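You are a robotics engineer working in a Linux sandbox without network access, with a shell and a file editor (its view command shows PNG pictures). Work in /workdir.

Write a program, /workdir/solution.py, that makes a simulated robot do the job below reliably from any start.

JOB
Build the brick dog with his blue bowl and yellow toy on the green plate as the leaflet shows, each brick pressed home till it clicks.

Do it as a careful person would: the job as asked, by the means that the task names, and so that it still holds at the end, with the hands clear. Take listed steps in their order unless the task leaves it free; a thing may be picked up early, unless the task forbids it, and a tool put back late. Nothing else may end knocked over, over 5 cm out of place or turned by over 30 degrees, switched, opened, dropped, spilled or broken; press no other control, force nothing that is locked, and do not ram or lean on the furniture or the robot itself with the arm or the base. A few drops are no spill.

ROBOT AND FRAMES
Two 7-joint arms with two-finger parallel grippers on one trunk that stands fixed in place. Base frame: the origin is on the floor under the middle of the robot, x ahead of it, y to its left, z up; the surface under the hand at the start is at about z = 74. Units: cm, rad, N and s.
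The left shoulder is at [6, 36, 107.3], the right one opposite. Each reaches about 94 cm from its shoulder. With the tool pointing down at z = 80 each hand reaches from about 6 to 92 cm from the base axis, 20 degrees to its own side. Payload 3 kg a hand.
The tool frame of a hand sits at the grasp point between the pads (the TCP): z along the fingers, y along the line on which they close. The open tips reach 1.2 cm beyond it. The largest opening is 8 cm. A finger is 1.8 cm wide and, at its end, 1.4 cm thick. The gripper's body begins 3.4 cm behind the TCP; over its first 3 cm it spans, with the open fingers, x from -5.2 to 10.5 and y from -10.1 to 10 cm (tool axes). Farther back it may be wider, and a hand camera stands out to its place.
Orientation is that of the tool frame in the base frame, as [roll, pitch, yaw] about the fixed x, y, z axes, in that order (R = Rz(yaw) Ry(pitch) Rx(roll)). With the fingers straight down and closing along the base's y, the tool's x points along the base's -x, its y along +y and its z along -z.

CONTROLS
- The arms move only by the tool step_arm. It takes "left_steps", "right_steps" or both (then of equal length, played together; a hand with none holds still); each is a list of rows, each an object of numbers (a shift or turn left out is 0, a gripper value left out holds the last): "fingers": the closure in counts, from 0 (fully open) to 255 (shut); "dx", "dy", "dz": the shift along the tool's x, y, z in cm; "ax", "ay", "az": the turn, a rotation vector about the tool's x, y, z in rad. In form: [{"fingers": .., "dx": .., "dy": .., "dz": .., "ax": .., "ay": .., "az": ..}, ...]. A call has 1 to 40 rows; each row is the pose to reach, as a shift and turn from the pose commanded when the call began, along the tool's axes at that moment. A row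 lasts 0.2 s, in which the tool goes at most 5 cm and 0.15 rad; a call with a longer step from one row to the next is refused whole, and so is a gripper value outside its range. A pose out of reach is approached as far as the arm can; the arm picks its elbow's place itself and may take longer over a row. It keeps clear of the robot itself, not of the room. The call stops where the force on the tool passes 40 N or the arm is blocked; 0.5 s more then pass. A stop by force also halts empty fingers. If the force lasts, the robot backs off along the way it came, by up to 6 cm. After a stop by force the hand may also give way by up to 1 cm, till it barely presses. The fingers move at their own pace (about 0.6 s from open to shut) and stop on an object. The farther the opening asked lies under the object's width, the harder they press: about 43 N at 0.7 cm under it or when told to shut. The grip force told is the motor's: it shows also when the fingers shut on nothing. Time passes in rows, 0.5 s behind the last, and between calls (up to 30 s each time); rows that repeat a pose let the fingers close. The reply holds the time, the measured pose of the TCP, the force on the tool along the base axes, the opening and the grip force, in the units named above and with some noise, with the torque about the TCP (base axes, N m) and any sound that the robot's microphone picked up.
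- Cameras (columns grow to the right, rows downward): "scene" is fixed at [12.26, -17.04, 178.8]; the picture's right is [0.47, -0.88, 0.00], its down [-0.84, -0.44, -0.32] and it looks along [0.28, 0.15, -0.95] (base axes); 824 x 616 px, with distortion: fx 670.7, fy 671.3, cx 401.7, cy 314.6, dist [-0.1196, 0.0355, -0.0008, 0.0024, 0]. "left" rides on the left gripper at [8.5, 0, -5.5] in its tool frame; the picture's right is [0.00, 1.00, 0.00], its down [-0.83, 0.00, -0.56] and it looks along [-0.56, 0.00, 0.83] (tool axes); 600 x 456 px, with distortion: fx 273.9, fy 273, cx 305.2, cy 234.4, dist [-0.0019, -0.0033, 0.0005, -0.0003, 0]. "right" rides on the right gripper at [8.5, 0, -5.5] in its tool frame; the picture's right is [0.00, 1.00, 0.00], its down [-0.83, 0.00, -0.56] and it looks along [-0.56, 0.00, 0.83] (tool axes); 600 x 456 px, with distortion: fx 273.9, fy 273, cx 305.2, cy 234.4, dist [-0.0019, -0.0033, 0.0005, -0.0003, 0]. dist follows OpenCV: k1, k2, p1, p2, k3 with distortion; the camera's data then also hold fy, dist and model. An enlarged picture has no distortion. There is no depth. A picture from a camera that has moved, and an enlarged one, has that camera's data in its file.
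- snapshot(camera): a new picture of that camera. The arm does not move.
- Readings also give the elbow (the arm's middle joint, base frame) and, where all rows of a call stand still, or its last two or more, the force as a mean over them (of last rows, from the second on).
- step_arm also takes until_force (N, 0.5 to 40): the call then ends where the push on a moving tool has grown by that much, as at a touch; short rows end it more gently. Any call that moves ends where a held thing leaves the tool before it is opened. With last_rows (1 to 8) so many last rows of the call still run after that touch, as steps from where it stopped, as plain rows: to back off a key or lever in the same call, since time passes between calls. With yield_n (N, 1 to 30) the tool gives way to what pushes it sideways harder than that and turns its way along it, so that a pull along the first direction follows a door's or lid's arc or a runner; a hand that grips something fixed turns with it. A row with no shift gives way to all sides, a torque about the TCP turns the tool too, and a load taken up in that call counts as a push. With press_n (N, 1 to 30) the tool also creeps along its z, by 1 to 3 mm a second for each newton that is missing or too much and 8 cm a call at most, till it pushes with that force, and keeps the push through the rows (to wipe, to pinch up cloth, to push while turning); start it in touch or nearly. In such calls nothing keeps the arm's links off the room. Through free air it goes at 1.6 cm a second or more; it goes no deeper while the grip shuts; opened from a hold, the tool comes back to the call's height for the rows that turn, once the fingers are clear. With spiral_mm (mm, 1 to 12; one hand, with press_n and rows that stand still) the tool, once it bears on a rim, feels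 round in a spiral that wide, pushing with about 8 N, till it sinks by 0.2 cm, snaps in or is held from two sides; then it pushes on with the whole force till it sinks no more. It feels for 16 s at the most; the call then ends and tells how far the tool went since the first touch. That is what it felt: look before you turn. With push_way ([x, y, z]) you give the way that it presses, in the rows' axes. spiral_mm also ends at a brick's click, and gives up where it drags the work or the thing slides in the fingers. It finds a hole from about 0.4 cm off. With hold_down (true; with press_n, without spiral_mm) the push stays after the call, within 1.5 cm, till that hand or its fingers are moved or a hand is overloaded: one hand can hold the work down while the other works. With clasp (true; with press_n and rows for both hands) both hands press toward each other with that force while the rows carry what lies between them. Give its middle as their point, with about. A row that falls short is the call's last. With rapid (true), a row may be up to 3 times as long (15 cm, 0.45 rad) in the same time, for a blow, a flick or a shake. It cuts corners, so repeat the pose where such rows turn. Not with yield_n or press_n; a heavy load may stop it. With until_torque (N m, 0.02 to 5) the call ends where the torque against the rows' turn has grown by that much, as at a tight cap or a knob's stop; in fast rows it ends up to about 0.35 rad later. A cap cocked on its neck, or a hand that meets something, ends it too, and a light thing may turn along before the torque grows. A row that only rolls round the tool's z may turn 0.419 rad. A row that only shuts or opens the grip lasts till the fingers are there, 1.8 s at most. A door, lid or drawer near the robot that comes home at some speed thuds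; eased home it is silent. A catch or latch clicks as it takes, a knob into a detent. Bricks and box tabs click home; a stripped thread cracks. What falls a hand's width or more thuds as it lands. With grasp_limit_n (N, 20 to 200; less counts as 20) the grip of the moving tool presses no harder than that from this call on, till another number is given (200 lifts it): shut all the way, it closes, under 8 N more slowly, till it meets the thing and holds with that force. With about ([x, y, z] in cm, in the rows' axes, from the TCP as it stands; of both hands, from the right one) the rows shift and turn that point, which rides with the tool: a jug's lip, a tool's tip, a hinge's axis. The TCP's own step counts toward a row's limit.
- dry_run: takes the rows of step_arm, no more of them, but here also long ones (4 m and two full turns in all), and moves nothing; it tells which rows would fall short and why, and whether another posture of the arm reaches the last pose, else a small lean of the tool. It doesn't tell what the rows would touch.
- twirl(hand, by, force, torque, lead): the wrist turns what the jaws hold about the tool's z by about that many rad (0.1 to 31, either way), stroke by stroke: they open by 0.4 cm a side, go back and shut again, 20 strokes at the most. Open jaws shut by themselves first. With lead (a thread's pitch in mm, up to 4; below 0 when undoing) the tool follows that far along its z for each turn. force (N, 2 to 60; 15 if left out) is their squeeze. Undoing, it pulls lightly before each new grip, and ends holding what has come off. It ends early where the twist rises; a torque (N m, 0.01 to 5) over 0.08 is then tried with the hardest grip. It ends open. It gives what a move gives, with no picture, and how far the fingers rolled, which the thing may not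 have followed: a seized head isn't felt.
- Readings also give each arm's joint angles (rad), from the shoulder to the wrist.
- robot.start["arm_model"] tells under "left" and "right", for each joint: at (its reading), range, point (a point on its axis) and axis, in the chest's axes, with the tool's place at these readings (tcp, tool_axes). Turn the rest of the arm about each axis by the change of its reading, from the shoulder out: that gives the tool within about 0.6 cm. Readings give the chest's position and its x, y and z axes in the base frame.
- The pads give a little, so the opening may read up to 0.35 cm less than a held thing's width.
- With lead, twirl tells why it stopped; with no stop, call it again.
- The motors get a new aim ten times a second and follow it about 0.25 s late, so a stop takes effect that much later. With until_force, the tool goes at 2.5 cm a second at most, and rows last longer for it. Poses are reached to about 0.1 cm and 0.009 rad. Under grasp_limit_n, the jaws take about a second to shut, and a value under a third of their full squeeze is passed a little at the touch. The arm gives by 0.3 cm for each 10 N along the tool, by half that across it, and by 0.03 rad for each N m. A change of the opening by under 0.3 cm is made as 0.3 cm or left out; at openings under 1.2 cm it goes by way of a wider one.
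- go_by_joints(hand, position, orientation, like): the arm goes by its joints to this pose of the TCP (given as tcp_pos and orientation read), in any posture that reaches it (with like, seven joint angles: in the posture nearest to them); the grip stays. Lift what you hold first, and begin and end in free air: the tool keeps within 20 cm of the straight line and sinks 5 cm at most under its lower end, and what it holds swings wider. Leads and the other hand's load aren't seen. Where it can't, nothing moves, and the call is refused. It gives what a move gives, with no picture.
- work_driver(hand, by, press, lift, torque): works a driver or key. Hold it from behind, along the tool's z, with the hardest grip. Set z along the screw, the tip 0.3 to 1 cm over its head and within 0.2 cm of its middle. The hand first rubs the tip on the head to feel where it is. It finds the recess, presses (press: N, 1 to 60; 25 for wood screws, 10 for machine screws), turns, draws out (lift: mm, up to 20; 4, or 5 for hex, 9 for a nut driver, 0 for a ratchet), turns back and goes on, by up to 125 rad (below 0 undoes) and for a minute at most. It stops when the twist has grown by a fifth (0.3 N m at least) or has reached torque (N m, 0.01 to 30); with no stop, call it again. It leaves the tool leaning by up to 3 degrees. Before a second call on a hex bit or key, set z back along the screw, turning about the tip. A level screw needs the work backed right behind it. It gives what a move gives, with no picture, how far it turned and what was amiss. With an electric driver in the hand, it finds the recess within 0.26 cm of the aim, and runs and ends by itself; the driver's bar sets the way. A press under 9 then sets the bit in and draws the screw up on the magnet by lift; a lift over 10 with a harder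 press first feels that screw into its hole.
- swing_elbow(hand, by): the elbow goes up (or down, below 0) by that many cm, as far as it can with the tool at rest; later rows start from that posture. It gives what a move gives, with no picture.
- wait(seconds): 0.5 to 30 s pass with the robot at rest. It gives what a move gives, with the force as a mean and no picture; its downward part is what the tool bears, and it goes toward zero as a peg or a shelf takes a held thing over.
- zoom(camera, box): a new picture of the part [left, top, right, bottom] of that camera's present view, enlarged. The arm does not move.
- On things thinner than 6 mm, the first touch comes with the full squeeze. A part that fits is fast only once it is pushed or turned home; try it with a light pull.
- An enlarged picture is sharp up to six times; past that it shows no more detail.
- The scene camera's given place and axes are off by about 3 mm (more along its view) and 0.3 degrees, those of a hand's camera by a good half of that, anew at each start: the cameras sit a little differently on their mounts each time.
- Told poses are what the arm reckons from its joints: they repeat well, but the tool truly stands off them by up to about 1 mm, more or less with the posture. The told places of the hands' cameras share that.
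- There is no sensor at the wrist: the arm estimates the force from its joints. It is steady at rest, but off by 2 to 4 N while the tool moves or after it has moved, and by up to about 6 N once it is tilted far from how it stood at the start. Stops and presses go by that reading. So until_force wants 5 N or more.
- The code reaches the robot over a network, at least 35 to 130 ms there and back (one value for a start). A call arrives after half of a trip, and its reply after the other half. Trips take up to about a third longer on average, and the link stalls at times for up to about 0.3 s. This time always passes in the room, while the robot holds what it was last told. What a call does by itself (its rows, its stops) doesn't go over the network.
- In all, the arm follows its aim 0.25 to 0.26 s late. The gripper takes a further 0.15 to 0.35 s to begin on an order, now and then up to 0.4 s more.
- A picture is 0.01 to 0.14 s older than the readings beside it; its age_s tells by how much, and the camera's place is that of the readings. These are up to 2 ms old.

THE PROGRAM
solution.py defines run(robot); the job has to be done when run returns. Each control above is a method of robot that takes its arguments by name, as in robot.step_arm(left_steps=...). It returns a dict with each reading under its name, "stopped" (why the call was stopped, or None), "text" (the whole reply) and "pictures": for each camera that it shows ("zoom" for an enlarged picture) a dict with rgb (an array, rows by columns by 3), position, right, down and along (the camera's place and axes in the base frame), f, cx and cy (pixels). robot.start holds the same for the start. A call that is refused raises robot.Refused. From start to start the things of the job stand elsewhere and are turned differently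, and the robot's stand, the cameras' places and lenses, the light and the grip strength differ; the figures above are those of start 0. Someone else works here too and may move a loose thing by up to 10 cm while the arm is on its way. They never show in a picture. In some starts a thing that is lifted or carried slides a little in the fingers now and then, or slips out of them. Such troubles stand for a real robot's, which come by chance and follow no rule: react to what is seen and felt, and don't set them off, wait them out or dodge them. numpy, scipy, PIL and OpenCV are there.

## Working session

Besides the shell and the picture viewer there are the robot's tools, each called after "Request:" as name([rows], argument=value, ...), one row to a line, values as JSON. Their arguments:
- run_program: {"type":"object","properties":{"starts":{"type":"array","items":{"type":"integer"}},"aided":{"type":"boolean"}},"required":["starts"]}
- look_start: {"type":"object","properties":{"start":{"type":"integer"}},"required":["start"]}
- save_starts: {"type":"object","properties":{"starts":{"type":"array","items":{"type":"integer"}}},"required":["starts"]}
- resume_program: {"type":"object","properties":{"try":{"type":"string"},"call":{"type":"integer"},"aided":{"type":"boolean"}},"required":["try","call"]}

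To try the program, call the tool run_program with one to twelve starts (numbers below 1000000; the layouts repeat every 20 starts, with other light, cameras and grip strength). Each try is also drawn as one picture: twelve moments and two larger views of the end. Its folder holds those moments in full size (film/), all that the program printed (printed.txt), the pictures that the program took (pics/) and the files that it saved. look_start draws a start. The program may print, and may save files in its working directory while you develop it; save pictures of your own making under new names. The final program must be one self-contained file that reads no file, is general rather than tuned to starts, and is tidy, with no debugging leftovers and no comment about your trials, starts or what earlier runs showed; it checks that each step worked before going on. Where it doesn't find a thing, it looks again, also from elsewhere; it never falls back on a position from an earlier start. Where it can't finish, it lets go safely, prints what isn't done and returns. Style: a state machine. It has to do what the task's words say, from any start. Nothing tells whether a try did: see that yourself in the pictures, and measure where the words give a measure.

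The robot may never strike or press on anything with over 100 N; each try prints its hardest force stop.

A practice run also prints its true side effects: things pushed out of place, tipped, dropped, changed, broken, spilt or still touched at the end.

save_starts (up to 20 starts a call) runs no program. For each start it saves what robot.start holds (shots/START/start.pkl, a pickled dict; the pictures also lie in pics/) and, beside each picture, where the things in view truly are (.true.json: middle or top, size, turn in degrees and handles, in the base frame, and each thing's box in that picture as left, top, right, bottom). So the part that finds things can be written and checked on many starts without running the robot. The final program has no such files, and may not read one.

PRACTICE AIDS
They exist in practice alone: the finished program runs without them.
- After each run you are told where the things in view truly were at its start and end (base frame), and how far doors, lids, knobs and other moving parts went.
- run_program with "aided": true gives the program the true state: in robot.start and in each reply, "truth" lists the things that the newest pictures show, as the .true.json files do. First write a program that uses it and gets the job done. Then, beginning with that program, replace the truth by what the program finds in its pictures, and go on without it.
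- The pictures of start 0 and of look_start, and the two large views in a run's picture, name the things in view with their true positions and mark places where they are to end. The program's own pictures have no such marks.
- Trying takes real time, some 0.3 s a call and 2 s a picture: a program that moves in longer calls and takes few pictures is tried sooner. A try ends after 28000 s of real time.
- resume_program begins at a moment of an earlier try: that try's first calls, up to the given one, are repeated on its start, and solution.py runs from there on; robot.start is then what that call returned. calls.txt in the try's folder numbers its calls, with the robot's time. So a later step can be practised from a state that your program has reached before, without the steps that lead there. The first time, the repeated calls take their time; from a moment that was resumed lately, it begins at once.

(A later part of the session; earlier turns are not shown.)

```bash
cd /workdir && cat src/e_model.py src/f_room.py
```

```text
# ---------------------------------------------------------------- the green plate and what is built on it

def paint_model(view, pose, count):
    """For each pixel the number of the model's part that shows there: 0 for the plate, -1 for none."""
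    owners = np.full(view.blocked.shape, -1, np.int8)
    boxes = model_shape(count).boxes
    eye = apply(inverse(pose), view.eye)
    for index in sorted(range(len(boxes)), key=lambda i: (round(boxes[i][0][2], 1), -abs(sum(boxes[i])[0] / 2 - eye[0]))):
        low, high = boxes[index]
        owners[view.silhouette(apply(pose, corners_of(low, high + [0, 0, 0.15]))) > 0] = index
    return owners


STEP_COLOURS = np.int8([COLOUR_NAMES.index(step.kind.colour) for step in (BASE, *STEPS)])


def colour_agreement(tints, pose, count):
    """How well, from 0 to 1, the view's colours agree with the model in that pose."""
    owners = paint_model(tints.view, pose, count)
    expected = (owners >= 0) & (tints.view.blocked == 0)
    same = expected & (tints.labels == STEP_COLOURS[owners])
    return (0.6 * same.sum() + 0.4 * (expected & tints.filled).sum()) / max(1, (expected | tints.of("green")).sum())


def has_moved(tints, pose, count):
    """Whether the view shows bare table where the model should be, or green where it should not."""
    expected, green = (paint_model(tints.view, pose, count) >= 0) & (tints.view.blocked == 0), tints.of("green")
    amiss = (expected & tints.bare | green & ~expected).sum()
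    return amiss > max(0.3 * (expected | green).sum(), 20 * tints.view.scale_at(pose[:3, 3]) ** 2)


def plate_guesses(tints):
    """Poses in which the plate would cover the green that the view shows."""
    green = cv2.morphologyEx(np.uint8(tints.of("green")), cv2.MORPH_OPEN, np.ones((3, 3), np.uint8)) > 0
    green &= largest_patch(cv2.dilate(np.uint8(green), np.ones((15, 15), np.uint8)))
    if green.sum() < 400:
        return
    places = tints.view.on_level(pixels_of(green), TABLE + PLATE)[:, :2]
    middle, extent, angle = cv2.minAreaRect(np.float32(places))
    for quarter in range(4):
        seen = flat_pose(*middle, TABLE, np.radians(angle) + quarter * np.pi / 2)
        spare = (size_of(BASE.kind)[:2] - (extent[::-1] if quarter % 2 else extent)) / 2
        if spare.min() > -1.5:
            for x in {-spare[0], spare[0]} if abs(spare[0]) > 0.3 else {0}:
                for y in {-spare[1], spare[1]} if abs(spare[1]) > 0.3 else {0}:
                    yield seen @ pose_of((x, y, 0))


def fit_model(views, count, guess, reach):
    """Fits the model near the guess. The studs' rims are easily taken for each other, so a poor fit is slid about."""
    def fit_from(start, reach):
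        return fit_edges(views, model_shape(count), start, (1, 1, 0.12, 0.004, 0.004, 0.2), reach, levelled(guess))

    fits = [fit_from(guess, reach)]
    if 0 < fits[0].support < 0.75:
        edges = Edges(views[-1], model_shape(count), fits[0].pose, most=250)
        starts = [fits[0].pose @ pose_of((x, y, 0)) for x, y in product(np.linspace(-0.8, 0.8, 17), repeat=2)]
        fits += [fit_from(start, 0.08) for start in sorted(starts, key=lambda start: -edges.agreement(start).mean())[:3]]
    return max(fits, key=lambda fit: fit.support)


def find_model(tints, count, known=None):
    """The fit of the model in the view, or None. The studs repeat, so the colours choose among the likely poses."""
    def agreement(pose):
        return colour_agreement(tints, pose, count)

    guesses = sorted(plate_guesses(tints), key=agreement, reverse=True)[:2]
    fits = [] if known is None else [fit_model([tints.view], count, known, 0.3)]
    for guess in guesses:
        if fits and distance(guess, fits[0].pose) < 0.6 and abs(wrap(yaw_of(guess) - yaw_of(fits[0].pose))) < 0.06:
            break
        fits.append(fit_model([tints.view], count, guess, 0.45))
    marks = [agreement(fit.pose) + 0.3 * fit.support for fit in fits]
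    if known is not None and distance(fits[0].pose, known) < 0.6:
        marks[0] += 0.02
    best = fits[int(np.argmax(marks))] if fits else None
    return best if best and best.support > 0.3 and agreement(best.pose) > 0.7 else None


def presence(view, pose, count):
    """How much better, from -1 to 1, the view shows that step's part on the model than what it is to cover."""
    shape = model_shape(count + 1)
    own, bare = Edges(view, shape, pose, [count + 1]), Edges(view, model_shape(count), pose, most=9999)
    covered = shape.hides(bare.points, apply(inverse(pose), view.eye))
    if len(own.points) < 20 or covered.sum() < 20:
        return 0.0
    return float(own.agreement(pose).mean() - bare.agreement(pose)[covered].mean())


def has_risen(view, pose, count, place, height):
    """Whether the view shows the model's parts under that place lifted by so much."""
    shape, local = model_shape(count), apply(inverse(pose), place)
    gaps = [np.linalg.norm(np.clip(local, low, high) - local) for low, high in shape.boxes]
    owners = np.flatnonzero(np.array(gaps) < min(gaps) + 0.3)
    stayed, risen = (fit_edges([view], shape, raised(pose, rise), np.repeat((0.1, 0.03), 3), 0.12, owners=owners).support
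                     for rise in (0, height))
    return risen > max(0.4, stayed + 0.1)


def studs_under(count):
    """The studs that that step's part goes onto."""
    step, studs = STEPS[count], model_shape(count).studs
    return studs[(np.abs(studs - seat_of(step)) < size_of(step.kind) * [0.5, 0.5, 0.1]).all(1)]


# ---------------------------------------------------------------- the part in the fingers

# How far the hand can lean either way close over the table.
LEANS = (-0.42, 0.8)


class Load(namedtuple("Load", "kind pose")):
    """A part with its pose in the tool's frame."""

    @property
    def outline(self):
        return apply(self.pose, part_shape(self.kind).outline)

    @property
    def width(self):
        return float(np.ptp(self.outline[:, 1]))

    @property
    def bite(self):
        """How deep the part reaches in between the pads, on the side where it is less."""
        points = apply(self.pose, part_points(self.kind))
        depths = np.minimum(FINGERTIP - points[:, 2], 1.2 - np.abs(points[:, 0]))
        across = points[:, 1] - points[:, 1].mean()
        return min(depths[side * across > 0.3 * np.ptp(across)].max() for side in (-1, 1))

    @property
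    def ready(self):
        """Whether it is held upright, by its middle and across the dog, so that it can go straight onto the model."""
        return abs(self.pose[0, 0]) > 0.995 and self.pose[2, 2] < -0.995 and abs(self.pose[0, 3]) < 0.65

    @property
    def upside_down(self):
        return self.pose[2, 2] > 0.9

    @property
    def tilt_left(self):
        """How far it still tilts when the hand leans as far as it can to bring the studs up."""
        lean = np.clip(np.arctan2(self.pose[0, 2], -self.pose[2, 2]), *LEANS)
        return np.arccos(np.clip((hand_pose((0, 0, 0), 0, lean) @ self.pose)[2, 2], -1, 1))

    @property
    def rights_itself(self):
        return self.tilt_left < 0.5

    def resting(self):
        """The tool's pose for setting it down at the origin: so that it ends upright, or else flat on a face."""
        axis = self.pose[:3, 2 if abs(self.pose[1, 2]) < 0.7 else 0]
        lean = np.arctan2(axis[0], -axis[2])
        if not self.rights_itself:
            lean = np.mean(LEANS) + wrap(lean - np.mean(LEANS), np.pi / 2)
        tool = hand_pose((0, 0, 0), 0, np.clip(lean, *LEANS))
        outline, hand = apply(tool, self.outline), apply(tool, hand_points(self.width))
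        return shifted(tool, -np.r_[outline[:, :2].mean(0), min(outline[:, 2].min(), hand[:, 2].min() - 0.1)])


def fit_load(view, load):
    """Fits the part in the fingers, where it may have slid or turned, or be the other way up than it seemed."""
    shape, held = part_shape(load.kind), view.tool @ load.pose

    def best_fit(expected, turn, sideways):
        spread = np.repeat((0.25, turn), 3)
        fits = [fit_edges([view], shape, shifted(expected, view.tool[:3, :3] @ (0, side, slide)), spread, 0.2)
                for slide in np.arange(-0.9, 1.3, 0.3) for side in sideways]
        best = max(fits, key=lambda fit: fit.support).pose
        return fit_edges([view], shape, best, spread, 0.08, shifted(expected, best[:3, 3] - expected[:3, 3]))

    fit = best_fit(held, 0.005, (0,))
    for *way, margin in ((held, 0.005, (-0.25, 0.25), 0.0), (held, 0.15, (0,), 0.1), (flipped(load.kind, held), 0.005, (0,), 0.15)):
        if fit.support < 0.72:
            other = best_fit(*way)
            fit = other if other.support > fit.support + margin else fit
    return fit


# ---------------------------------------------------------------- what stands where

class Room:
    """The table, the leaflet, the model and the loose things, as last seen."""

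    def __init__(self):
        self.table = self.leaflet = self.model = None
        self.built = 0
        self.things = []

    def block_surroundings(self, view):
        """Masks out all that is off the table or behind the leaflet."""
        view.blocked |= 1 - view.silhouette_ahead(np.c_[self.table, np.full(len(self.table), TABLE)])
        if self.leaflet is not None:
            view.blocked |= view.silhouette_ahead(apply(self.leaflet, LEAFLET), 2)

    def inset(self, place):
        """How far the place lies inside the table's edge."""
        return cv2.pointPolygonTest(self.table, (float(place[0]), float(place[1])), True)

    def surplus(self, kind):
        """How many more loose parts of that kind are known than the model still needs."""
        return sum(thing.kind == kind for thing in self.things) - sum(step.kind == kind for step in STEPS[self.built:])

    def on_model(self, thing):
        """Whether any of the thing lies over the green plate."""
        places = apply(inverse(self.model), np.r_[thing.outline, [thing.centre]])[:, :2]
        return bool((np.abs(places) < size_of(BASE.kind)[:2] / 2 - 0.25).all(1).any())

    def hidden_share(self, thing, eye):
        """How much of the thing the model hides from that place."""
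        local = inverse(self.model)
        upper = thing.outline[thing.outline[:, 2] >= thing.centre[2]]
        return model_shape(self.built).hides(apply(local, upper), apply(local, eye)).mean()

    def model_mask(self, tints):
        grow = 2 * int(0.2 * tints.view.scale_at(self.model[:3, 3])) + 3
        model = paint_model(tints.view, self.model, self.built) >= 0
        return cv2.dilate(np.uint8(model), np.ones((grow, grow), np.uint8)) > 0

    def unexplained(self, tints):
        """Forgets the things that the view shows to be gone; gives the patches that no known thing accounts for."""
        view = tints.view
        model = self.model_mask(tints)
        explained = model.copy()
        for thing in list(self.things):
            pixels = view.project(thing.outline)
            in_view = view.shows(pixels).mean()
            if in_view == 0 or view.depths(thing.outline).min() < 2:
                continue
            shown = (view.silhouette(thing.outline) > 0) & (view.blocked == 0) & ~model
            scale = view.scale_at(thing.centre)
            filled = tints.filled[shown].mean() if shown.sum() > 1.5 * scale ** 2 else 1.0
            if in_view == 1 and (filled < 0.7 or thing.kind is None) or in_view > 0.5 and filled < 0.25:
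                self.things.remove(thing)
            else:
                explained |= view.silhouette(thing.outline, int(0.45 * scale) + 1) > 0
        return list(tints.blobs(~explained))

    def read(self, tints, wanted):
        """Takes note of the things on the table in the patches that reach into the mask, and gives them."""
        view, model, found = tints.view, self.model_mask(tints), []
        patches = [(patch, scale, view.shows_whole(patch)) for patch, scale in tints.blobs(~model)]
        blocked, view.blocked = view.blocked, view.blocked | model
        while patches:
            patch, scale, whole = patches.pop()
            if not (patch & wanted).any():
                continue
            part = recognise(tints, patch, whole)
            found.append(part or lump_of(view, patch))
            if part:
                rest = patch & (view.silhouette(part.outline, int(0.15 * scale) + 1) == 0)
                patches += [(piece, scale, whole) for piece, _ in tints.blobs(rest) if tints.shady[piece].mean() < 0.5]
        view.blocked = blocked
        return [thing for thing in found if self.add(thing)]

    def fallen(self, tints, kind, wanted, ignored=()):
        """The part of that kind that lies anyhow, on the model or off it, where it reaches into the mask; or None."""
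        view, colour, shape = tints.view, COLOUR_NAMES.index(kind.colour), model_shape(self.built)
        fit = fit_model([view], self.built, self.model, 0.3)
        model = fit.pose if fit.support > 0.4 and distance(fit.pose, self.model) < 0.6 else self.model
        owners, misses = paint_model(view, model, self.built), colour_distances(tints.tints)
        to_model = np.take_along_axis(misses, np.intp(STEP_COLOURS[owners])[..., None], -1)[..., 0]
        foreign = (misses[..., colour] < 0.35) & ((owners < 0) | (misses[..., colour] + 0.03 < to_model))
        for thing in self.things:
            if thing.upright and thing.score > SURE and thing not in ignored:
                foreign &= view.silhouette(thing.outline, 2) == 0
        relief = Relief(self, view.eye, self.built, [*ignored, *(thing for thing in self.things if thing.kind is None)])
        behind = Edges(view, shape, model, most=4000)
        showing = behind.agreement(model) if len(behind.points) else np.zeros(0)

        def doubt(part):
            local = inverse(part.pose)
            hidden = part_shape(kind).hides(apply(local @ model, behind.points), apply(local, view.eye))
            return max(0, showing[hidden].sum() / (hidden.sum() + 20) - 0.25) + 0.25 * (not self.bears(part, relief))

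        view.covers, parts = [(shape, model)], []
        for patch, _ in tints.blobs(foreign, 1.0):
            if (patch & wanted).any():
                floors = relief.floors(view.eye, view.on_level(pixels_of(patch).mean(0), TABLE))
                guesses = [thing.pose for thing in ignored if thing.kind == kind]
                parts.append(recognise_fallen(tints, patch, kind, floors, guesses, doubt))
        return best_of(filter(None, parts), LIKELY)

    def bears(self, part, relief):
        """Whether the part can rest in that pose: borne round its middle, and neither inside the model nor the table."""
        points = np.r_[apply(part.pose, part_points(part.kind)), part.outline]
        local = apply(inverse(self.model), points)
        inside = max(np.minimum(local - low, high - local).min(1).max() for low, high in model_shape(self.built).boxes)
        borne = np.float32(points[relief.gaps(points, 0.2) < 0.55, :2])
        return (max(inside, TABLE - points[:, 2].min()) < 0.55 and len(borne) > 2
                and cv2.pointPolygonTest(cv2.convexHull(borne), part.centre[:2].tolist(), True) > -0.4)

    def add(self, thing):
        """A part takes the place of what was thought to lie there; a lump does not push out a part."""
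        near = [other for other in self.things if np.linalg.norm((other.centre - thing.centre)[:2]) < 1.6]
        if thing.kind is None and any(other.kind for other in near):
            return False
        thing.inspected = any(other.inspected for other in near)
        self.things = [other for other in self.things if other not in near] + [thing]
        return True


class Relief:
    """The height of everything on the table round some places."""

    CELL, BORDER = 0.2, 22.0

    def __init__(self, room, places, built, ignored=()):
        places = np.atleast_2d(places)[:, :2]
        self.origin = places.min(0) - self.BORDER
        self.size = np.int32((np.ptp(places, axis=0) + 2 * self.BORDER) / self.CELL)
        self.heights = np.zeros(self.size, np.float32)
        self.grown = {}
        solids = [thing.outline for thing in room.things if thing not in ignored]
        if built is not None:
            solids += [apply(room.model, corners_of(low, high + [0, 0, STUD_HEIGHT]))
                       for low, high in model_shape(built).boxes]
        for solid in sorted(solids, key=lambda points: points[:, 2].max()):
            hull = cv2.convexHull(np.float32((solid[:, 1::-1] - self.origin[::-1]) / self.CELL))
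            cv2.fillConvexPoly(self.heights, np.int32(np.round(hull * 8)), solid[:, 2].max() - TABLE, shift=3)
        if room.leaflet is not None:
            x, y = (self.origin[axis] - room.leaflet[axis, 3] + np.arange(self.size[axis]) * self.CELL for axis in (0, 1))
            back, side = (np.add.outer(x * room.leaflet[0, axis], y * room.leaflet[1, axis]) for axis in (0, 1))
            depth, half, top = LEAFLET.max(0)
            paper = np.clip(back * LEAFLET_SLOPE, 0, top) * (back < depth + 1) * (np.abs(side) < half + 1)
            self.heights = np.maximum(self.heights, np.float32(paper))

    def gaps(self, points, margin):
        """How far each point lies over whatever is within the margin of it."""
        if margin not in self.grown:
            size = 2 * round(margin / self.CELL) + 1
            wide = cv2.dilate(self.heights, cv2.getStructuringElement(cv2.MORPH_ELLIPSE, (size, size)))
            self.grown[margin] = TABLE + wide + 0.5 * margin * (wide > 0)
        cells = np.clip(np.int32(np.round((points[..., :2] - self.origin) / self.CELL)), 0, self.size - 1)
        return points[..., 2] - self.grown[margin][cells[..., 0], cells[..., 1]]

    def floors(self, eye, spot):
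        """The heights that a part can lie on if it shows in front of that spot of the table."""
        ray = np.linspace(spot, eye, 150)
        gaps = self.gaps(ray, 0.2)
        seen = np.arange(len(ray)) > np.flatnonzero(gaps < 0).max(initial=-1)
        levels = (ray[:, 2] - gaps)[seen & (gaps < 2.2)]
        return [levels[np.round(levels / 1.5) == band].mean() for band in np.unique(np.round(levels / 1.5))]

    def crowding(self, points):
        """A cost for how near the points come to anything; infinite where they would touch."""
        for margin, cost in ((1.2, 0.0), (0.8, 0.5), (0.4, 2.0), (0.2, 6.0)):
            if self.gaps(points, margin).min() > 0:
                return cost
        return np.inf
```

```bash
cd /workdir && cat src/g_arm.py src/h_plan.py
```

```text
# ---------------------------------------------------------------- the arms

SHOULDERS = {"left": np.array([6.0, 36.0]), "right": np.array([6.0, -36.0])}
WRIST_MIDDLE = {"left": -0.8, "right": 0.8}
WRIST_RANGE, WRIST_HEIGHT = 2.7, 20.7
ROW_SHIFT, ROW_TURN = 3.8, 0.135
# The arm's stiffness in N/cm times its reach in cm, and how far it swerves outward for each cm that it gives.
STIFFNESS, SWERVE = 1120.0, 0.25
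TOUCH = 9.0
# Nearer to the shoulder than this, a hand at the shoulder's height forces the elbow aside.
ELBOW_ROOM = 32.5


class LoadLost(Exception):
    """The part is no longer in the fingers."""


class Stuck(Exception):
    """An arm does not get out of the other's way."""


def line(start, goal, step=ROW_SHIFT):
    """The poses of a straight move, one for each row."""
    change = offset(start, goal)
    count = int(np.ceil(max(np.linalg.norm(change[:3]) / step, np.linalg.norm(change[3:]) / ROW_TURN, 1e-6)))
    return [moved(start, change * (index + 1) / count) for index in range(count)]


class Arm:
    """One arm with its gripper and its camera."""

    def __init__(self, robot, side):
        self.robot, self.side, self.shoulder = robot, side, SHOULDERS[side]
        self.reply = robot.start
        # The pose last commanded, which rows count from, and the variance of what is known of its position.
        self.aim, self.doubt = self.tool, 0.05 ** 2
        self.load = self.table_tint = None
        self.sounds, self.hindered = "", False
        picture = robot.start["pictures"][side]
        self.mount = inverse(self.tool) @ camera_pose(picture)
        self.lens = View(picture, self.mount)

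    @property
    def tool(self):
        turn = Rotation.from_euler("xyz", self.reply[f"{self.side}_orientation"]).as_rotvec()
        return pose_of(self.reply[f"{self.side}_tcp_pos"], turn)

    @property
    def opening(self):
        return self.reply[f"{self.side}_opening"]

    @property
    def wound_up(self):
        """Whether the elbow has swung so far round that the joints may be near their ends."""
        return self.hindered or abs(self.reply[f"{self.side}_joint angles"][2]) > 0.9

    def height_over(self, pose):
        return self.tool[2, 3] - pose[2, 3]

    def points(self):
        """Points all over the hand and what it holds, in the tool's frame."""
        points = hand_points(self.opening)
        if self.load:
            points = np.r_[points, apply(self.load.pose, part_points(self.load.kind))]
        return points

    # ---- reach

    def bearing(self, place):
        return np.arctan2(place[..., 1] - self.shoulder[1], place[..., 0] - self.shoulder[0])

    def wrist_turn(self, tool):
        """How far the last joint stands from the middle of its range."""
        return wrap(heading_of(tool) - self.bearing(tool[:3, 3] - WRIST_HEIGHT * tool[:3, 2]) - WRIST_MIDDLE[self.side])

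    def strain(self, tool):
        """A cost for how near the pose lies to the arm's limits; infinite beyond them."""
        radius = np.linalg.norm((tool[:3, 3] - WRIST_HEIGHT * tool[:3, 2])[:2] - self.shoulder)
        turn = abs(self.wrist_turn(tool))
        if not 25.5 < radius < 79 or turn > WRIST_RANGE:
            return np.inf
        cramped = max(0, 36 - radius) * max(0, abs(wrap(self.wrist_turn(tool) + WRIST_MIDDLE[self.side])) - 2.0)
        return 0.7 * max(0, 31 - radius) + 0.5 * max(0, radius - 68) + 3 * max(0, turn - 2.3) + 0.4 * cramped

    def with_elbow_room(self, tool):
        outward = tool[:2, 3] - self.shoulder
        return shifted(tool, (*(outward * max(0, ELBOW_ROOM / np.linalg.norm(outward) - 1)), 0))

    def reaches(self, poses):
        return "fall short" not in self.robot.dry_run(**{f"{self.side}_steps": self._rows(poses)})["text"]

    # ---- moves

    def _rows(self, poses, opening=None):
        rows = [dict(zip(("dx", "dy", "dz", "ax", "ay", "az"), map(float, offset(self.aim, pose)))) for pose in poses]
        if opening is not None:
            for row in rows:
                row["fingers"] = round(255 * (1 - opening / 8))
        return rows

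    def play(self, poses, opening=None, pushing=False, **options):
        """Goes through the poses, one to a row. Tells whether it got to the last."""
        for first in range(0, len(poses), 20):
            part = poses[first:first + 20]
            self.reply = self.robot.step_arm(**{f"{self.side}_steps": self._rows(part, opening)}, **options)
            self.sounds += str(self.reply.get("heard") or "")
            self.doubt += (0.003 * distance(self.aim, part[-1])) ** 2 + 0.008 ** 2
            self.aim = part[-1]
            error = offset(self.aim, self.tool)
            astray = not pushing and (np.linalg.norm(error[:3]) > 0.8 or np.linalg.norm(error[3:]) > 0.05)
            failed = self.reply["stopped"] or astray
            if failed:
                self.aim, self.doubt = self.tool, 0.05 ** 2
            if self.load and opening is None:
                self._check_grip()
            if failed:
                return False
            if not pushing:
                gain = self.doubt / (self.doubt + 0.03 ** 2)
                self.aim = moved(self.aim, error * np.repeat((gain, 0.2), 3))
                self.doubt *= 1 - gain
        return True

    def _check_grip(self):
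        if "left the tool" in str(self.reply["stopped"]) and self.opening > 0.5:
            self.reply = self.robot.wait(seconds=1.0)
        if self.opening <= 0.5:
            kind, self.load = self.load.kind, None
            raise LoadLost(kind)

    def go(self, goal, step=ROW_SHIFT, opening=None):
        return self.play(line(self.aim, goal, step) + [goal], opening)

    def feel(self, goal, step=0.45):
        """Goes straight to the goal, slowly, and stops at a touch."""
        return self.play(line(self.aim, goal, step), until_force=TOUCH)

    def circle_lightly(self, home):
        """Rests the load on the studs and moves it round a little, so that it finds its way onto them."""
        self.play([raised(home, height) for height in (0.5, 0.25, 0.25)], pushing=True)
        light = raised(home, self.height_over(home) - 0.1)
        ring = [shifted(light, 0.14 * spoke) for spoke in circle(8)]
        self.play(ring + ring[:1] + [light] * 2, pushing=True)

    def bear_down(self, home, force, height):
        """Pushes straight down with about that force, from a touch so high over the pose."""
        outward = home[:2, 3] - self.shoulder
        reach = np.linalg.norm(outward)
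        first, last = self.aim[2, 3] - home[2, 3], height - force * reach / STIFFNESS
        poses = [shifted(home, (*(-SWERVE * max(0, min(height, 0.35) - level) * outward / reach), level))
                 for level in np.linspace(first, last, int(abs(first - last) / 0.2) + 2)[1:]]
        self.play(poses + poses[-1:], pushing=True)

    def set_fingers(self, opening):
        self.play([self.aim], opening)

    def travel(self, goal, room, opening=None):
        """Goes to the goal over whatever is in the way."""
        routes = [self._route(goal, room, bow) for bow in ((0, 9, 18) if room.leaflet is not None else (0,))]
        self.hindered = not self.play(min(routes, key=len), opening)
        return not self.hindered

    def unwind(self, goal):
        """Goes to the goal by the joints, into a posture like the one that the arm began in."""
        self.reply = self.robot.go_by_joints(hand=self.side, position=goal[:3, 3].tolist(),
                                             orientation=Rotation.from_matrix(goal[:3, :3]).as_euler("xyz").tolist(),
                                             like=list(self.robot.start[f"{self.side}_joint angles"]))
        self.aim, self.doubt, self.hindered = self.tool, 0.05 ** 2, False
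        if distance(self.aim, goal) > 3:
            raise Stuck(f"the {self.side} arm is stuck")
        if self.load:
            self._check_grip()

    def _route(self, goal, room, bow):
        """The rows of a way that bows away from the leaflet by so much and rises as far as it has to."""
        start = self.aim
        shares = np.linspace(0, 1, 48)
        places = start[:2, 3] + np.outer(shares, goal[:2, 3] - start[:2, 3])
        if bow:
            places -= bow * np.outer(np.minimum(1, 4 * np.minimum(shares, 1 - shares)), room.leaflet[:2, 0])
            shares = np.clip(2 * shares - 0.5, 0, 1)
        radii = np.linalg.norm(places - self.shoulder, axis=1, keepdims=True)
        places = self.shoulder + (places - self.shoulder) * np.maximum(1, min(31, radii[0, 0], radii[-1, 0]) / radii)
        bearings = self.bearing(places)
        turn = wrap(heading_of(goal) - bearings[-1] - WRIST_MIDDLE[self.side])
        turn -= wrap(heading_of(start) - bearings[0] - WRIST_MIDDLE[self.side])
        headings = heading_of(start) + bearings - bearings[0] + shares * turn
        first, last = (pose_of(turn=(0, 0, -heading_of(pose))) @ shifted(pose, -pose[:3, 3]) for pose in (start, goal))
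        poses = [flat_pose(*place, 0, heading) @ moved(first, share * offset(first, last))
                 for place, heading, share in zip(places, headings, shares)]
        relief, points = Relief(room, places, room.built if room.model is not None else None), self.points()
        needed = np.array([1.2 - relief.gaps(apply(pose, points), 1.6).min() for pose in poses])
        needed = np.maximum(needed, min(start[2, 3], goal[2, 3]))
        needed[0], needed[-1] = max(needed[0], start[2, 3]), max(needed[-1], goal[2, 3])
        lengths = np.array([max(distance(a, b) / ROW_SHIFT, np.linalg.norm(offset(a, b)[3:]) / ROW_TURN)
                            for a, b in zip(poses, poses[1:])])
        marks = np.r_[0, np.cumsum(lengths)]
        heights = (needed - 0.6 * ROW_SHIFT * np.abs(marks[:, None] - marks)).max(1)
        poses = [raised(pose, height) for pose, height in zip(poses, heights)]
        rows = line(start, poses[0]) + [poses[0]] if heights[0] > start[2, 3] + 0.5 else []
        for mark in np.linspace(0, marks[-1], int(np.ceil(marks[-1] + 1e-6)) + 1)[1:]:
            index = min(np.searchsorted(marks, mark, "right") - 1, len(lengths) - 1)
            share = (mark - marks[index]) / max(lengths[index], 1e-9)
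            pose = moved(poses[index], share * offset(poses[index], poses[index + 1]))
            rows += line(rows[-1] if rows else start, pose, 4.8)
        return rows + ([poses[-1]] + line(poses[-1], goal) if heights[-1] > goal[2, 3] + 0.01 else []) + [goal]

    # ---- pictures

    def view(self, points=None):
        """A new picture, enlarged round the points if any are given."""
        if points is None:
            picture = self.robot.snapshot(camera=self.side)["pictures"][self.side]
        else:
            picture = self.robot.zoom(camera=self.side, box=self._box_round(points))["pictures"]["zoom"]
        view = View(picture, self.tool @ self.mount)
        view.tool = self.tool
        return view

    def view_of_load(self):
        """An enlarged picture of the load and of what lies round it."""
        part = apply(self.tool, self.load.outline)
        return self.view(np.concatenate([part + shift for shift in 1.5 * circle(4)]))

    def _box_round(self, points):
        self.lens.pose = self.tool @ self.mount
        size = self.lens.size
        pixels = np.clip(self.lens.project(points), 0, size)
        low, high = pixels.min(0), pixels.max(0)
        half = size / 2 * np.clip(((high - low + 30) / size).max(), 0.2, 1)
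        middle = np.clip((low + high) / 2, half, size - half)
        return [int(round(value)) for value in (*(middle - half), *(middle + half))]

    def block_hand(self, view):
        """Masks out the hand and what it holds."""
        for box in finger_boxes(self.opening):
            view.block(apply(view.tool, box))
        if self.load:
            view.block(apply(view.tool, self.load.outline), int(0.15 * view.scale_at(view.tool[:3, 3])) + 1)
        return view

    def learn_camera(self, seen, true, share=0.5):
        """Where a thing is seen off its true pose, the camera sits off its place: this takes out a share of that.

        Gives the pose in which the thing is seen now.
        """
        before, camera = self.mount, self.tool @ self.mount
        self.mount = moved(before, share * offset(camera, true @ inverse(seen) @ camera))
        if self.load:
            self.load = self.load._replace(pose=self.mount @ inverse(before) @ self.load.pose)
        return self.tool @ self.mount @ inverse(camera) @ seen


# ---------------------------------------------------------------- choosing grasps and places

# A way to take a thing: the tool's pose, the opening beforehand, and how the part will then sit in the hand.
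Grasp = namedtuple("Grasp", "cost arm tool opening load")
DETOUR = 10.0
HOVER = 7.0
RELEASE = 0.9


def grip(kind, pose, closing, skew=0.0, lean=0.0, slide=0.0, shy=0.0):
    """The tool's pose for taking a part with the pads closing along that direction.

    slide: how far from the part's middle; shy: how far the fingers stay back.
    """
    turn = flat_pose(0, 0, 0, np.arctan2(-closing[0], closing[1]) + skew) @ pose_of(turn=(np.arcsin(closing[2]), 0, 0))
    lengthwise = max(pose[:3, :3].T, key=lambda axis: abs(axis @ turn[:3, 0]))
    centre = apply(pose, (0, 0, kind.height / 2)) + slide * lengthwise
    floor = apply(pose, corners_of(*box_of(kind)))[:, 2].min()
    back = max(0.9, FINGERTIP + (floor + 0.14 + 0.9 * abs(np.sin(lean)) - centre[2]) / np.cos(lean))
    return shifted(turn @ hand_pose((0, 0, 0), 0, lean), centre) @ pose_of((0, 0, -back - shy))


def closings(kind, pose, variety):
    """Directions in which the pads can close on a part, each with the part's axis and the angle between the two."""
    for axis in (1, 0, 2) if variety or kind.along == kind.across else (1,):
        way = pose[:3, axis]
        steeper = max(np.delete(pose[:3, :3], axis, 1).T, key=lambda other: abs(other[2]))
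        steeper = steeper * np.sign(steeper[2])
        for rise in {np.clip(way[2], -0.43, 0.43), 0.0 if abs(way[2]) > 0.08 else way[2]}:
            misfit = np.arcsin(rise / np.hypot(way[2], steeper[2])) - np.arctan2(way[2], steeper[2])
            if abs(misfit) < 0.5 and size_of(kind)[axis] < 7:
                for sign in (1, -1):
                    yield sign * (np.cos(misfit) * way + np.sin(misfit) * steeper), axis, abs(misfit)


def grips(kind, pose, variety):
    """Ways to hold a part, each with a cost, the tool's pose and the load.

    variety: 0 for straight across the dog alone; 1 for askew, leaning, by an end or crosswise too; 2 for all there is.
    """
    end = (kind.along - 2) * PITCH / 2
    skews = (0,) if kind.along > 3 else (0, -0.3, 0.3, -0.55, 0.55, -0.78, 0.78)[:(1, 5, 7)[variety]]
    leans = (0, 0.3, -0.25, 0.55, *LEANS)[:(1, 4, 6)[variety]]
    if kind.along > 3:
        slides = (0, -end / 2, end / 2, -end, end, -end - 1.4, end + 1.4)[:(1, 5, 7)[variety]]
    else:
        slides = (0, -0.7, 0.7, -1.4, 1.4)[:(1, 1, 5)[variety]]
    shies = (0, 0.3, 0.6, -0.5)[:(1, 1, 4)[variety]]
    for closing, axis, misfit in closings(kind, pose, variety):
        part = pose @ flat_pose(0, 0, 0, np.pi / 2) if kind.along == kind.across and axis == 0 else pose
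        for skew, lean, slide, shy in product(skews, leans, slides if axis or kind.along < 4 else (0,), shies):
            tool = grip(kind, pose, closing, skew, lean, slide, shy)
            load = Load(kind, inverse(tool) @ part)
            bite = load.bite
            if load.outline[:, 2].min() > -3.0 and bite > 0.25:
                detours = 0 if load.ready else 1 + 0.6 * load.tilt_left if load.rights_itself else 2 if load.upside_down else 4
                awkward = 14 * abs(skew) + 8 * abs(lean) + 0.3 * abs(slide) + 4 * abs(shy) + 6 * misfit + 30 * max(0, 0.45 - bite)
                yield DETOUR * detours + awkward, tool, load


def grasps(room, arms, thing, built, variety, refused=lambda arm, tool: False):
    """The best few ways for these arms to take a part from among the other things."""
    pose = levelled(thing.pose) if thing.upright else thing.pose
    relief = Relief(room, pose[:3, 3], built, [thing])
    found = []
    for cost, tool, load in sorted(grips(thing.kind, pose, variety), key=lambda way: way[0]):
        if len(found) > 7 and cost > found[7].cost:
            break
        strains = [np.inf if refused(arm, tool) else arm.strain(tool) for arm in arms]
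        if min(strains) < np.inf:
            crowding, opening = min((relief.crowding(apply(tool, hand_points(load.width + spare))) + more, load.width + spare)
                                    for spare, more in ((1.6, 0), (0.8, 0.7)) if load.width + spare <= 8.05 or more)
            found += [Grasp(cost + crowding + strain, arm, tool, opening, load)
                      for arm, strain in zip(arms, strains) if crowding + strain < np.inf and opening <= 8]
            found.sort(key=lambda grasp: grasp.cost)
    return found[:8]


def squared_up(pose):
    """A part's pose in the tool's frame once the pads have turned it to lie flat against them."""
    axis = max(pose[:3, :3].T, key=lambda axis: abs(axis[1]))
    turn = np.cross(axis * np.sign(axis[1]), [0, 1, 0])
    sine = max(np.linalg.norm(turn), 1e-9)
    return pose_of(turn=turn * np.arcsin(sine) / sine) @ pose


def seat_pose(model, step, quarter):
    return model @ flat_pose(*seat_of(step), quarter * np.pi / 2)


def seatings(room, arm, load):
    """The ways to set the load on the next step's seat, the best first: each a cost and the part's quarter turns."""
    step = STEPS[room.built]
    relief = Relief(room, room.model[:3, 3], None)
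    beside_dog = seat_of(step)[1] != 0
    found = []
    for quarter in range(4) if beside_dog else (0, 2):
        tool = seat_pose(room.model, step, quarter) @ inverse(load.pose)
        camera = apply(inverse(room.model), apply(tool, (6, 0, 0)))
        off_plate = np.maximum(np.abs(camera[:2]) - size_of(BASE.kind)[:2] / 2, 0).sum()
        cost = relief.crowding(apply(tool, hand_points(2 * PITCH + RELEASE))) + arm.strain(tool) + 0.3 * off_plate
        if cost < np.inf:
            found.append((cost + 0.1 * abs(arm.wrist_turn(tool) - arm.wrist_turn(arm.aim)), quarter))
    return sorted(found)


def sidestep(count):
    """The way, in the model's axes, that leads from that step's seat away from a neighbour that touches it."""
    step = STEPS[count]
    for other in STEPS[:count]:
        if other.row == step.row and other.level + other.kind.height > step.level + 0.1:
            if other.column + other.kind.along == step.column:
                return np.array([1.0, 0, 0])
            if other.column == step.column + step.kind.along:
                return np.array([-1.0, 0, 0])
    return np.zeros(3)


def free_spot(room, arm, taker, refused):
    """A tool pose in which the arm can set its load down so that the taker gets at it at any time, or None."""
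    load, resting = arm.load, arm.load.resting()
    (x0, y0), (x1, y1) = room.table.min(0), room.table.max(0)
    places = [np.array([x, y]) for x in np.arange(x0, x1, 3.0) for y in np.arange(y0, y1, 3.0)]
    radius = np.linalg.norm(size_of(load.kind)[:2]) / 2
    places = [place for place in places if room.inset(place) > radius + 4
              and 33 < np.linalg.norm(place - taker.shoulder) < 68 and 31 < np.linalg.norm(place - arm.shoulder) < 70]
    if not places:
        return None
    places.sort(key=lambda place: np.linalg.norm(place - arm.aim[:2, 3]) + 0.5 * np.linalg.norm(place - room.model[:2, 3]))
    relief = Relief(room, np.array(places), len(STEPS))
    demands = ((0.0, 2.4), (1.0, 2.4), (4.0, 2.4), (9.0, 1.2))
    for (tolerated, margin), place, heading in product(demands, places, np.arange(8) * np.pi / 4):
        tool = flat_pose(*place, TABLE, heading) @ resting
        if arm.strain(tool) > tolerated or relief.gaps(apply(tool, load.outline), margin).min() < -0.01 or refused(arm, tool):
            continue
        part = levelled(tool @ load.pose)
        again = min(relief.crowding(apply(next_, hand_points(4.8))) + taker.strain(next_)
                    for next_ in (grip(load.kind, part, sign * part[:3, 1]) for sign in (1, -1)))
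        if again + relief.crowding(apply(tool, hand_points(min(8.0, arm.opening + 1.6)))) <= tolerated:
            return tool
    return None


# Where the hands meet to pass a part, and how far apart they start.
MEETING, APART = np.array([44.0, 0.0, 102.0]), 7.0


def hanging(arm, tool):
    """The pose, pointing down, from which the arm tips its hand up to point across at the other one."""
    side = np.sign(arm.shoulder[1])
    return shifted(pose_of(turn=(side * np.pi / 2, 0, 0)) @ shifted(tool, -tool[:3, 3]), MEETING + [0, side * 19, -2])


def handovers(giver, taker):
    """Ways to pass an upside-down load, the best first: the giver's pose and the taker's grasp from the other side."""
    kind, found = giver.load.kind, []
    givers_hand = KDTree(apply(inverse(giver.load.pose), hand_points(min(8.0, giver.opening + 1.6))))
    across = pose_of(turn=(-np.sign(giver.shoulder[1]) * np.pi / 2, 0, 0))
    for cost, held, load in grips(kind, np.eye(4), 1):
        if cost < DETOUR + 1.5 and all(givers_hand.query(apply(held, hand_points(load.width + spare)))[0].min() > 0.45
                                       for spare in (0, 1.6)):
            for heading in np.arange(16) * np.pi / 8:
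                give = shifted(across @ hand_pose((0, 0, 0), heading), MEETING)
                take = give @ giver.load.pose @ held
                turns = [abs(arm.wrist_turn(hanging(arm, tool))) for arm, tool in ((giver, give), (taker, take))]
                if max(turns) < WRIST_RANGE:
                    found.append((give, Grasp(cost + max(turns), taker, take, min(8.0, load.width + 1.6), load)))
    return sorted(found, key=lambda way: way[1].cost)
```

```bash
cd /workdir && sed -n 1,330p src/i_job.py
```

```text
# ---------------------------------------------------------------- the job

class State(Enum):
    SURVEY = auto()
    CALIBRATE = auto()
    TAKE_STOCK = auto()
    CHOOSE = auto()
    SEARCH = auto()
    RECOVER = auto()
    SCAN = auto()
    APPROACH = auto()
    GRASP = auto()
    CARRY = auto()
    HAND_OVER = auto()
    SET_DOWN = auto()
    ALIGN = auto()
    PRESS = auto()
    RESEAT = auto()
    FIRM_UP = auto()
    VERIFY = auto()
    FINISH = auto()
    GIVE_UP = auto()
    DONE = auto()


class SceneChanged(Exception):
    """The plate or the leaflet is not where it was."""


# What the reckoning raises when a picture holds nothing that it can work with.
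UNREADABLE = (ValueError, IndexError, ZeroDivisionError, cv2.error)
# Where the left hand surveys the table from, as x, y, z and heading; the right hand stands opposite.
OUTER_VIEWS = ((36, 54, 108, 0.0), (42, 50, 110, -0.5), (34, 58, 106, 0.3))
INNER_VIEWS = ((36, 18, 108, 0.0), (41, 22, 112, 0.3), (33, 24, 106, -0.35))
PATIENCE = 70
HARDEST = 33.0
# How far, along the camera's way, the tries to press a part home stand off the measured seat.
DITHER = (0.0, 0.0, 0.09, -0.09)


class Job:
    def __init__(self, robot):
        self.robot = robot
        self.arms = [Arm(robot, side) for side in SHOULDERS]
        self.room = Room()
        self.arm = self.thing = self.grasp_plan = self.quarter = None
        # The kind of part that has fallen, the tool poses that did not work out, and the steps to press on again.
        self.lost, self.refused, self.loose = None, [], []
        self.tries = Counter()
        self.calibrated, self.trouble = False, ""

    def run(self):
        state = State.SURVEY
        while state is not State.DONE:
            self.tries["states"] += 1
            if self.tries["states"] == PATIENCE:
                state = self.fail("too many tries")
            state = self.attend(state)

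    def attend(self, state):
        try:
            return getattr(self, state.name.lower())()
        except (SceneChanged, *UNREADABLE):
            return State.DONE if state is State.GIVE_UP else State.SURVEY
        except LoadLost as loss:
            self.lost = loss.args[0]
            print(f"The {name_of(self.lost)} has slipped out of the fingers.")
            return State.RECOVER
        except (Stuck, self.robot.Refused) as trouble:
            return State.DONE if state is State.GIVE_UP else self.fail(str(trouble))

    def fail(self, trouble):
        self.trouble = trouble
        return State.GIVE_UP

    @property
    def step(self):
        return STEPS[self.room.built]

    # ---- looking

    def tints(self, arm, points=None):
        view = arm.block_hand(arm.view(points))
        self.room.block_surroundings(view)
        return Tints(view, arm.table_tint)

    def look(self, arm, kind=None):
        """Brings the map up to date with all that the hand's camera shows."""
        tints = self.tints(arm)
        if self.tries["survey"] < 2 and has_moved(tints, self.room.model, self.room.built):
            self.follow_model(arm, tints)
        for patch, scale in self.room.unexplained(tints):
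            lump = lump_of(tints.view, patch)
            if patch.sum() > 150 * scale ** 2 or self.room.inset(lump.centre) < 1.0:
                continue
            if tints.view.shows_whole(patch):
                self.examine(arm, lump, kind)
            else:
                self.room.add(lump)

    def examine(self, arm, thing, kind=None):
        """What an enlarged picture shows in the thing's place. A part of the given kind is looked for in any tilt."""
        room = self.room
        margin = 1.8 + (max(0, size_of(kind).max() - np.ptp(thing.outline, axis=0).max()) if kind and not thing.placed else 0)
        tints = self.tints(arm, np.concatenate([thing.outline + shift for shift in margin * circle(4)]))
        wanted = tints.view.silhouette(thing.outline) > 0
        found = room.read(tints, wanted)
        there = best_of([part for part in found if np.linalg.norm((part.centre - thing.centre)[:2]) < 2.5], 0)
        plain = there and there.upright and there.score > CERTAIN and not room.on_model(there)
        if kind and not (plain and (there.kind == kind or room.surplus(there.kind) <= 0)):
            suspects = [thing, *(part for part in found if part is there or part.score < CERTAIN)]
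            fallen = room.fallen(tints, kind, wanted, suspects)
            if fallen and (there is None or fallen.score > there.score + 0.04):
                room.things = [other for other in room.things if other not in suspects]
                room.add(fallen)
                return [fallen]
        return found

    def follow_model(self, arm, tints):
        """Finds the model anew in the hand's present view, enlarged if it is far off."""
        room = self.room
        outline = model_shape(room.built).outline
        fit = find_model(tints, room.built, room.model)
        if fit is not None and tints.view.scale_at(fit.pose[:3, 3]) < 11:
            tints = self.tints(arm, apply(fit.pose, outline * 1.15))
            fit = find_model(tints, room.built)
        if fit is None:
            raise SceneChanged
        if distance(fit.pose, room.model) > 1 and tints.view.shows(tints.view.project(apply(fit.pose, outline))).mean() < 0.55:
            raise SceneChanged
        room.model = fit.pose

    def measure_load(self, view=None):
        """Finds out how the part sits in the fingers. Tells whether the picture shows that plainly."""
        arm = self.arm
        view = view or arm.view(apply(arm.tool, np.r_[arm.load.outline, arm.load.outline + [0, 0, 0.8]]))
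        fit = fit_load(view, arm.load)
        if fit.support > 0.5:
            arm.load = arm.load._replace(pose=inverse(view.tool) @ fit.pose)
        if fit.support > 0.75 and arm.load.ready:
            arm.learn_camera(fit.pose, shifted(fit.pose, -arm.load.pose[1, 3] * view.tool[:3, 1]))
            view.pose = view.tool @ arm.mount
        return fit.support > 0.5

    def sight(self):
        """Measures the part and the model in the same pictures. Tells whether both are where they were thought."""
        arm, room = self.arm, self.room
        close = arm.view_of_load()
        if not self.measure_load(close) or not arm.load.ready:
            return False
        fit = fit_model([arm.block_hand(view) for view in (close, arm.view())], room.built, room.model, 0.2)
        if fit.support < 0.45:
            return False
        before, room.model = room.model, fit.pose
        return distance(before, room.model) < 0.45

    def sight_model(self, arm, heading):
        """The model's pose as the hand's camera sees it from close by, looking along the heading."""
        room, way = self.room, np.array([np.cos(heading), np.sin(heading), 0])
        places = [hand_pose(room.model[:3, 3] - back * way + [0, 0, 10 + back / 2], heading) for back in (2, 7, 12)]
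        self.take_over(arm)
        self.hover(arm, arm.with_elbow_room(min(places, key=arm.strain)))
        self.follow_model(arm, self.tints(arm))
        return room.model

    # ---- moving

    def lookout(self, arm, views, round_=0):
        x, y, z, heading = views[round_ % len(views)]
        side = np.sign(arm.shoulder[1])
        return hand_pose((x, side * y, z), side * heading)

    def hover(self, arm, tool, opening=None):
        """Takes the hand to that pose, or as far over it as it takes to be clear of everything."""
        points = hand_points(opening) if opening else arm.points()
        lack = -Relief(self.room, tool[:3, 3], self.room.built).gaps(apply(tool, points), 1.2).min()
        return arm.travel(raised(tool, max(0, lack + 0.5)), self.room, opening)

    def is_refused(self, arm, tool):
        return any(arm is other and np.abs(offset(pose, tool) * np.repeat((0.1, 1), 3)).max() < 0.12
                   for other, pose in self.refused)

    def park(self, arm):
        """Takes the hand to its own side of the table, and unwinds the arm if need be."""
        pose = self.lookout(arm, OUTER_VIEWS)
        if distance(arm.aim, pose) > 1 and not arm.travel(pose, self.room):
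            arm.go(raised(arm.with_elbow_room(arm.aim), max(0, TABLE + 20 - arm.aim[2, 3])))
        if arm.wound_up:
            arm.unwind(pose)

    def stand_at(self, views, round_):
        for arm in sorted(self.arms, key=lambda arm: arm is not self.arm):
            if arm.wound_up or not arm.travel(self.lookout(arm, views, round_), self.room):
                self.park(arm)

    def take_over(self, arm):
        """Gives the table to one arm; the other waits at its side."""
        for other in sorted(self.arms, key=lambda other: other is not self.arm):
            if other is not arm or arm.wound_up:
                self.park(other)
        self.arm = arm

    def let_go(self, spare):
        arm = self.arm
        arm.set_fingers(min(8.0, arm.opening + 0.13 + spare))
        arm.load = None

    def lift_off(self):
        """Lifts the load off the model. Where it has caught on the studs and takes them along, it is set back."""
        arm, room, start = self.arm, self.room, self.arm.aim
        underside = (arm.tool @ arm.load.pose)[:3, 3]
        arm.go(raised(start, 0.8), 0.3)
        caught = has_risen(arm.block_hand(arm.view_of_load()), room.model, room.built, underside, 0.8)
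        arm.go(raised(start, 0 if caught else 4.0), 0.3 if caught else 1.4)
        return not caught

    # ---- states

    def survey(self):
        """Finds the table, the leaflet and the plate from four places."""
        room, round_ = self.room, self.tries["survey"]
        self.tries["survey"] += 1
        if round_ > 4:
            return self.fail("the green plate is not to be found")
        all_tints = []
        for views in (OUTER_VIEWS, INNER_VIEWS):
            self.stand_at(views, round_)
            for arm in self.arms:
                all_tints.append(Tints(arm.block_hand(arm.view())))
                arm.table_tint = all_tints[-1].table_tint
        plan = Plan(all_tints)
        room.table, leaflet = plan.table(), plan.leaflet()
        room.leaflet = room.leaflet if leaflet is None else leaflet
        for tints in all_tints:
            room.block_surroundings(tints.view)
        by_green = sorted((Tints(tints.view) for tints in all_tints), key=lambda tints: -tints.of("green").sum())
        fit = find_model(by_green[0], room.built) or find_model(by_green[1], room.built)
        if fit is None or room.leaflet is None and round_ < 2:
            return State.SURVEY
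        room.model = fit.pose
        return State.TAKE_STOCK if self.calibrated else State.CALIBRATE

    def calibrate(self):
        """Finds how the cameras sit: from opposite sides the plate is seen off its place by as much either way."""
        room, builder = self.room, self.builder()
        other = next(arm for arm in self.arms if arm is not builder)
        middle = builder.bearing(room.model[:3, 3]) + WRIST_MIDDLE[builder.side]
        first, second = (self.sight_model(builder, middle + turn) for turn in (np.pi / 2, -np.pi / 2))
        place = (first + second)[:2, 3] / 2
        builder.learn_camera(second, flat_pose(*place, TABLE, yaw_of(second)), 1.0 if distance(first, second) < 2 else 0.0)
        third = self.sight_model(other, other.bearing(room.model[:3, 3]))
        agreed = distance(first, second) < 2 and distance(second, third) < 2
        room.model = other.learn_camera(third, flat_pose(*place, TABLE, yaw_of(third)), 1.0 if agreed else 0.0)
        self.calibrated = agreed or self.tries["survey"] > 1
        return State.TAKE_STOCK if self.calibrated else State.SURVEY

    def take_stock(self):
        """Finds the loose parts."""
        for views in (INNER_VIEWS, OUTER_VIEWS):
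            self.stand_at(views, self.tries["survey"] - 1)
            for arm in self.arms:
                self.look(arm)
        return State.CARRY if self.arm and self.arm.load else State.CHOOSE

    def choose(self):
        """Picks the part for the next step, or first one that is in the way or that the growing dog would shut in."""
        room = self.room
        if room.built == len(STEPS):
            return State.FINISH
        wanted = [thing for thing in room.things if thing.kind == self.step.kind]
        for things in ([thing for thing in room.things if thing.kind and room.on_model(thing)], self.shut_in(), wanted):
            options = [(grasp, thing) for thing in things if thing.placed for grasp in [self.best_grasp(thing)] if grasp]
            if options:
                self.grasp_plan, self.thing = min(options, key=lambda option: option[0].cost + 0.02 * distance(
                    option[1].pose, room.model))
                return State.APPROACH
        return State.SEARCH

    def shut_in(self):
        """The parts that are easy to take now but will not be once the next part is on the model."""
        room = self.room
        for thing in room.things:
            later = [count for count in range(room.built + 1, len(STEPS)) if STEPS[count].kind == thing.kind]
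            if thing.upright and later and thing.kind != self.step.kind and distance(thing.pose, room.model) < 22:
                now, soon, then = (min((grasp.cost for grasp in grasps(room, self.arms, thing, count, 0)), default=99)
                                   for count in (room.built, room.built + 1, later[-1]))
                if then > 5 and soon > max(now + 1, 2.5):
                    yield thing

    def best_grasp(self, thing):
        best = None
        for variety in (0, 1, 2) if thing.upright else (2,):
            found = []
            for grasp in grasps(self.room, self.arms, thing, self.room.built, variety, self.is_refused):
                relay = grasp.load.ready and thing.kind == self.step.kind and not self.can_seat(grasp.arm, grasp.load)
                turn = abs(grasp.arm.wrist_turn(grasp.tool) - grasp.arm.wrist_turn(grasp.arm.aim))
                found.append(grasp._replace(cost=grasp.cost + DETOUR * relay + 0.15 * turn + 0.3 * (grasp.arm is not self.arm)))
            best = min(found, key=lambda grasp: grasp.cost, default=None)
            if best and (best.cost < 5 or variety):
                break
        return best

    def can_seat(self, arm, load):
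        ways = seatings(self.room, arm, load)
        return bool(ways) and (ways[0][0] < 3.5 or arm is self.builder())

    def builder(self):
        """The arm that gets at the plate best."""
        return min(self.arms, key=lambda arm: abs(np.linalg.norm(self.room.model[:2, 3] - arm.shoulder) - 48))

    def search(self):
        """Looks for the part that is needed: closely at all that is in doubt, on the model, and over the whole table."""
        room, kind = self.room, self.step.kind
        doubtful = [thing for thing in room.things
                    if not thing.inspected and (not thing.upright or not thing.placed or room.surplus(thing.kind) > 0)]
        if not doubtful:
            if self.tries["scan"] < 4:
                self.lost = kind
                return State.SCAN
            if self.tries["survey"] > 3:
                return self.fail(f"no {name_of(kind)} is to be had")
            room.things, self.tries["scan"] = [], 0
            self.refused.clear()
            return State.SURVEY
        thing = max(doubtful, key=lambda thing: (thing.kind == kind, room.inset(thing.centre) > 2.5))
        thing.inspected = True
        places = [hand_pose(thing.centre * [1, 1, 0] - 3 * way + [0, 0, max(TABLE + 12, thing.centre[2] + 8)],
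                            np.arctan2(way[1], way[0])) for way in circle(8)]
        if self.look_from(places, thing):
            for found in self.examine(self.arm, thing, kind):
```

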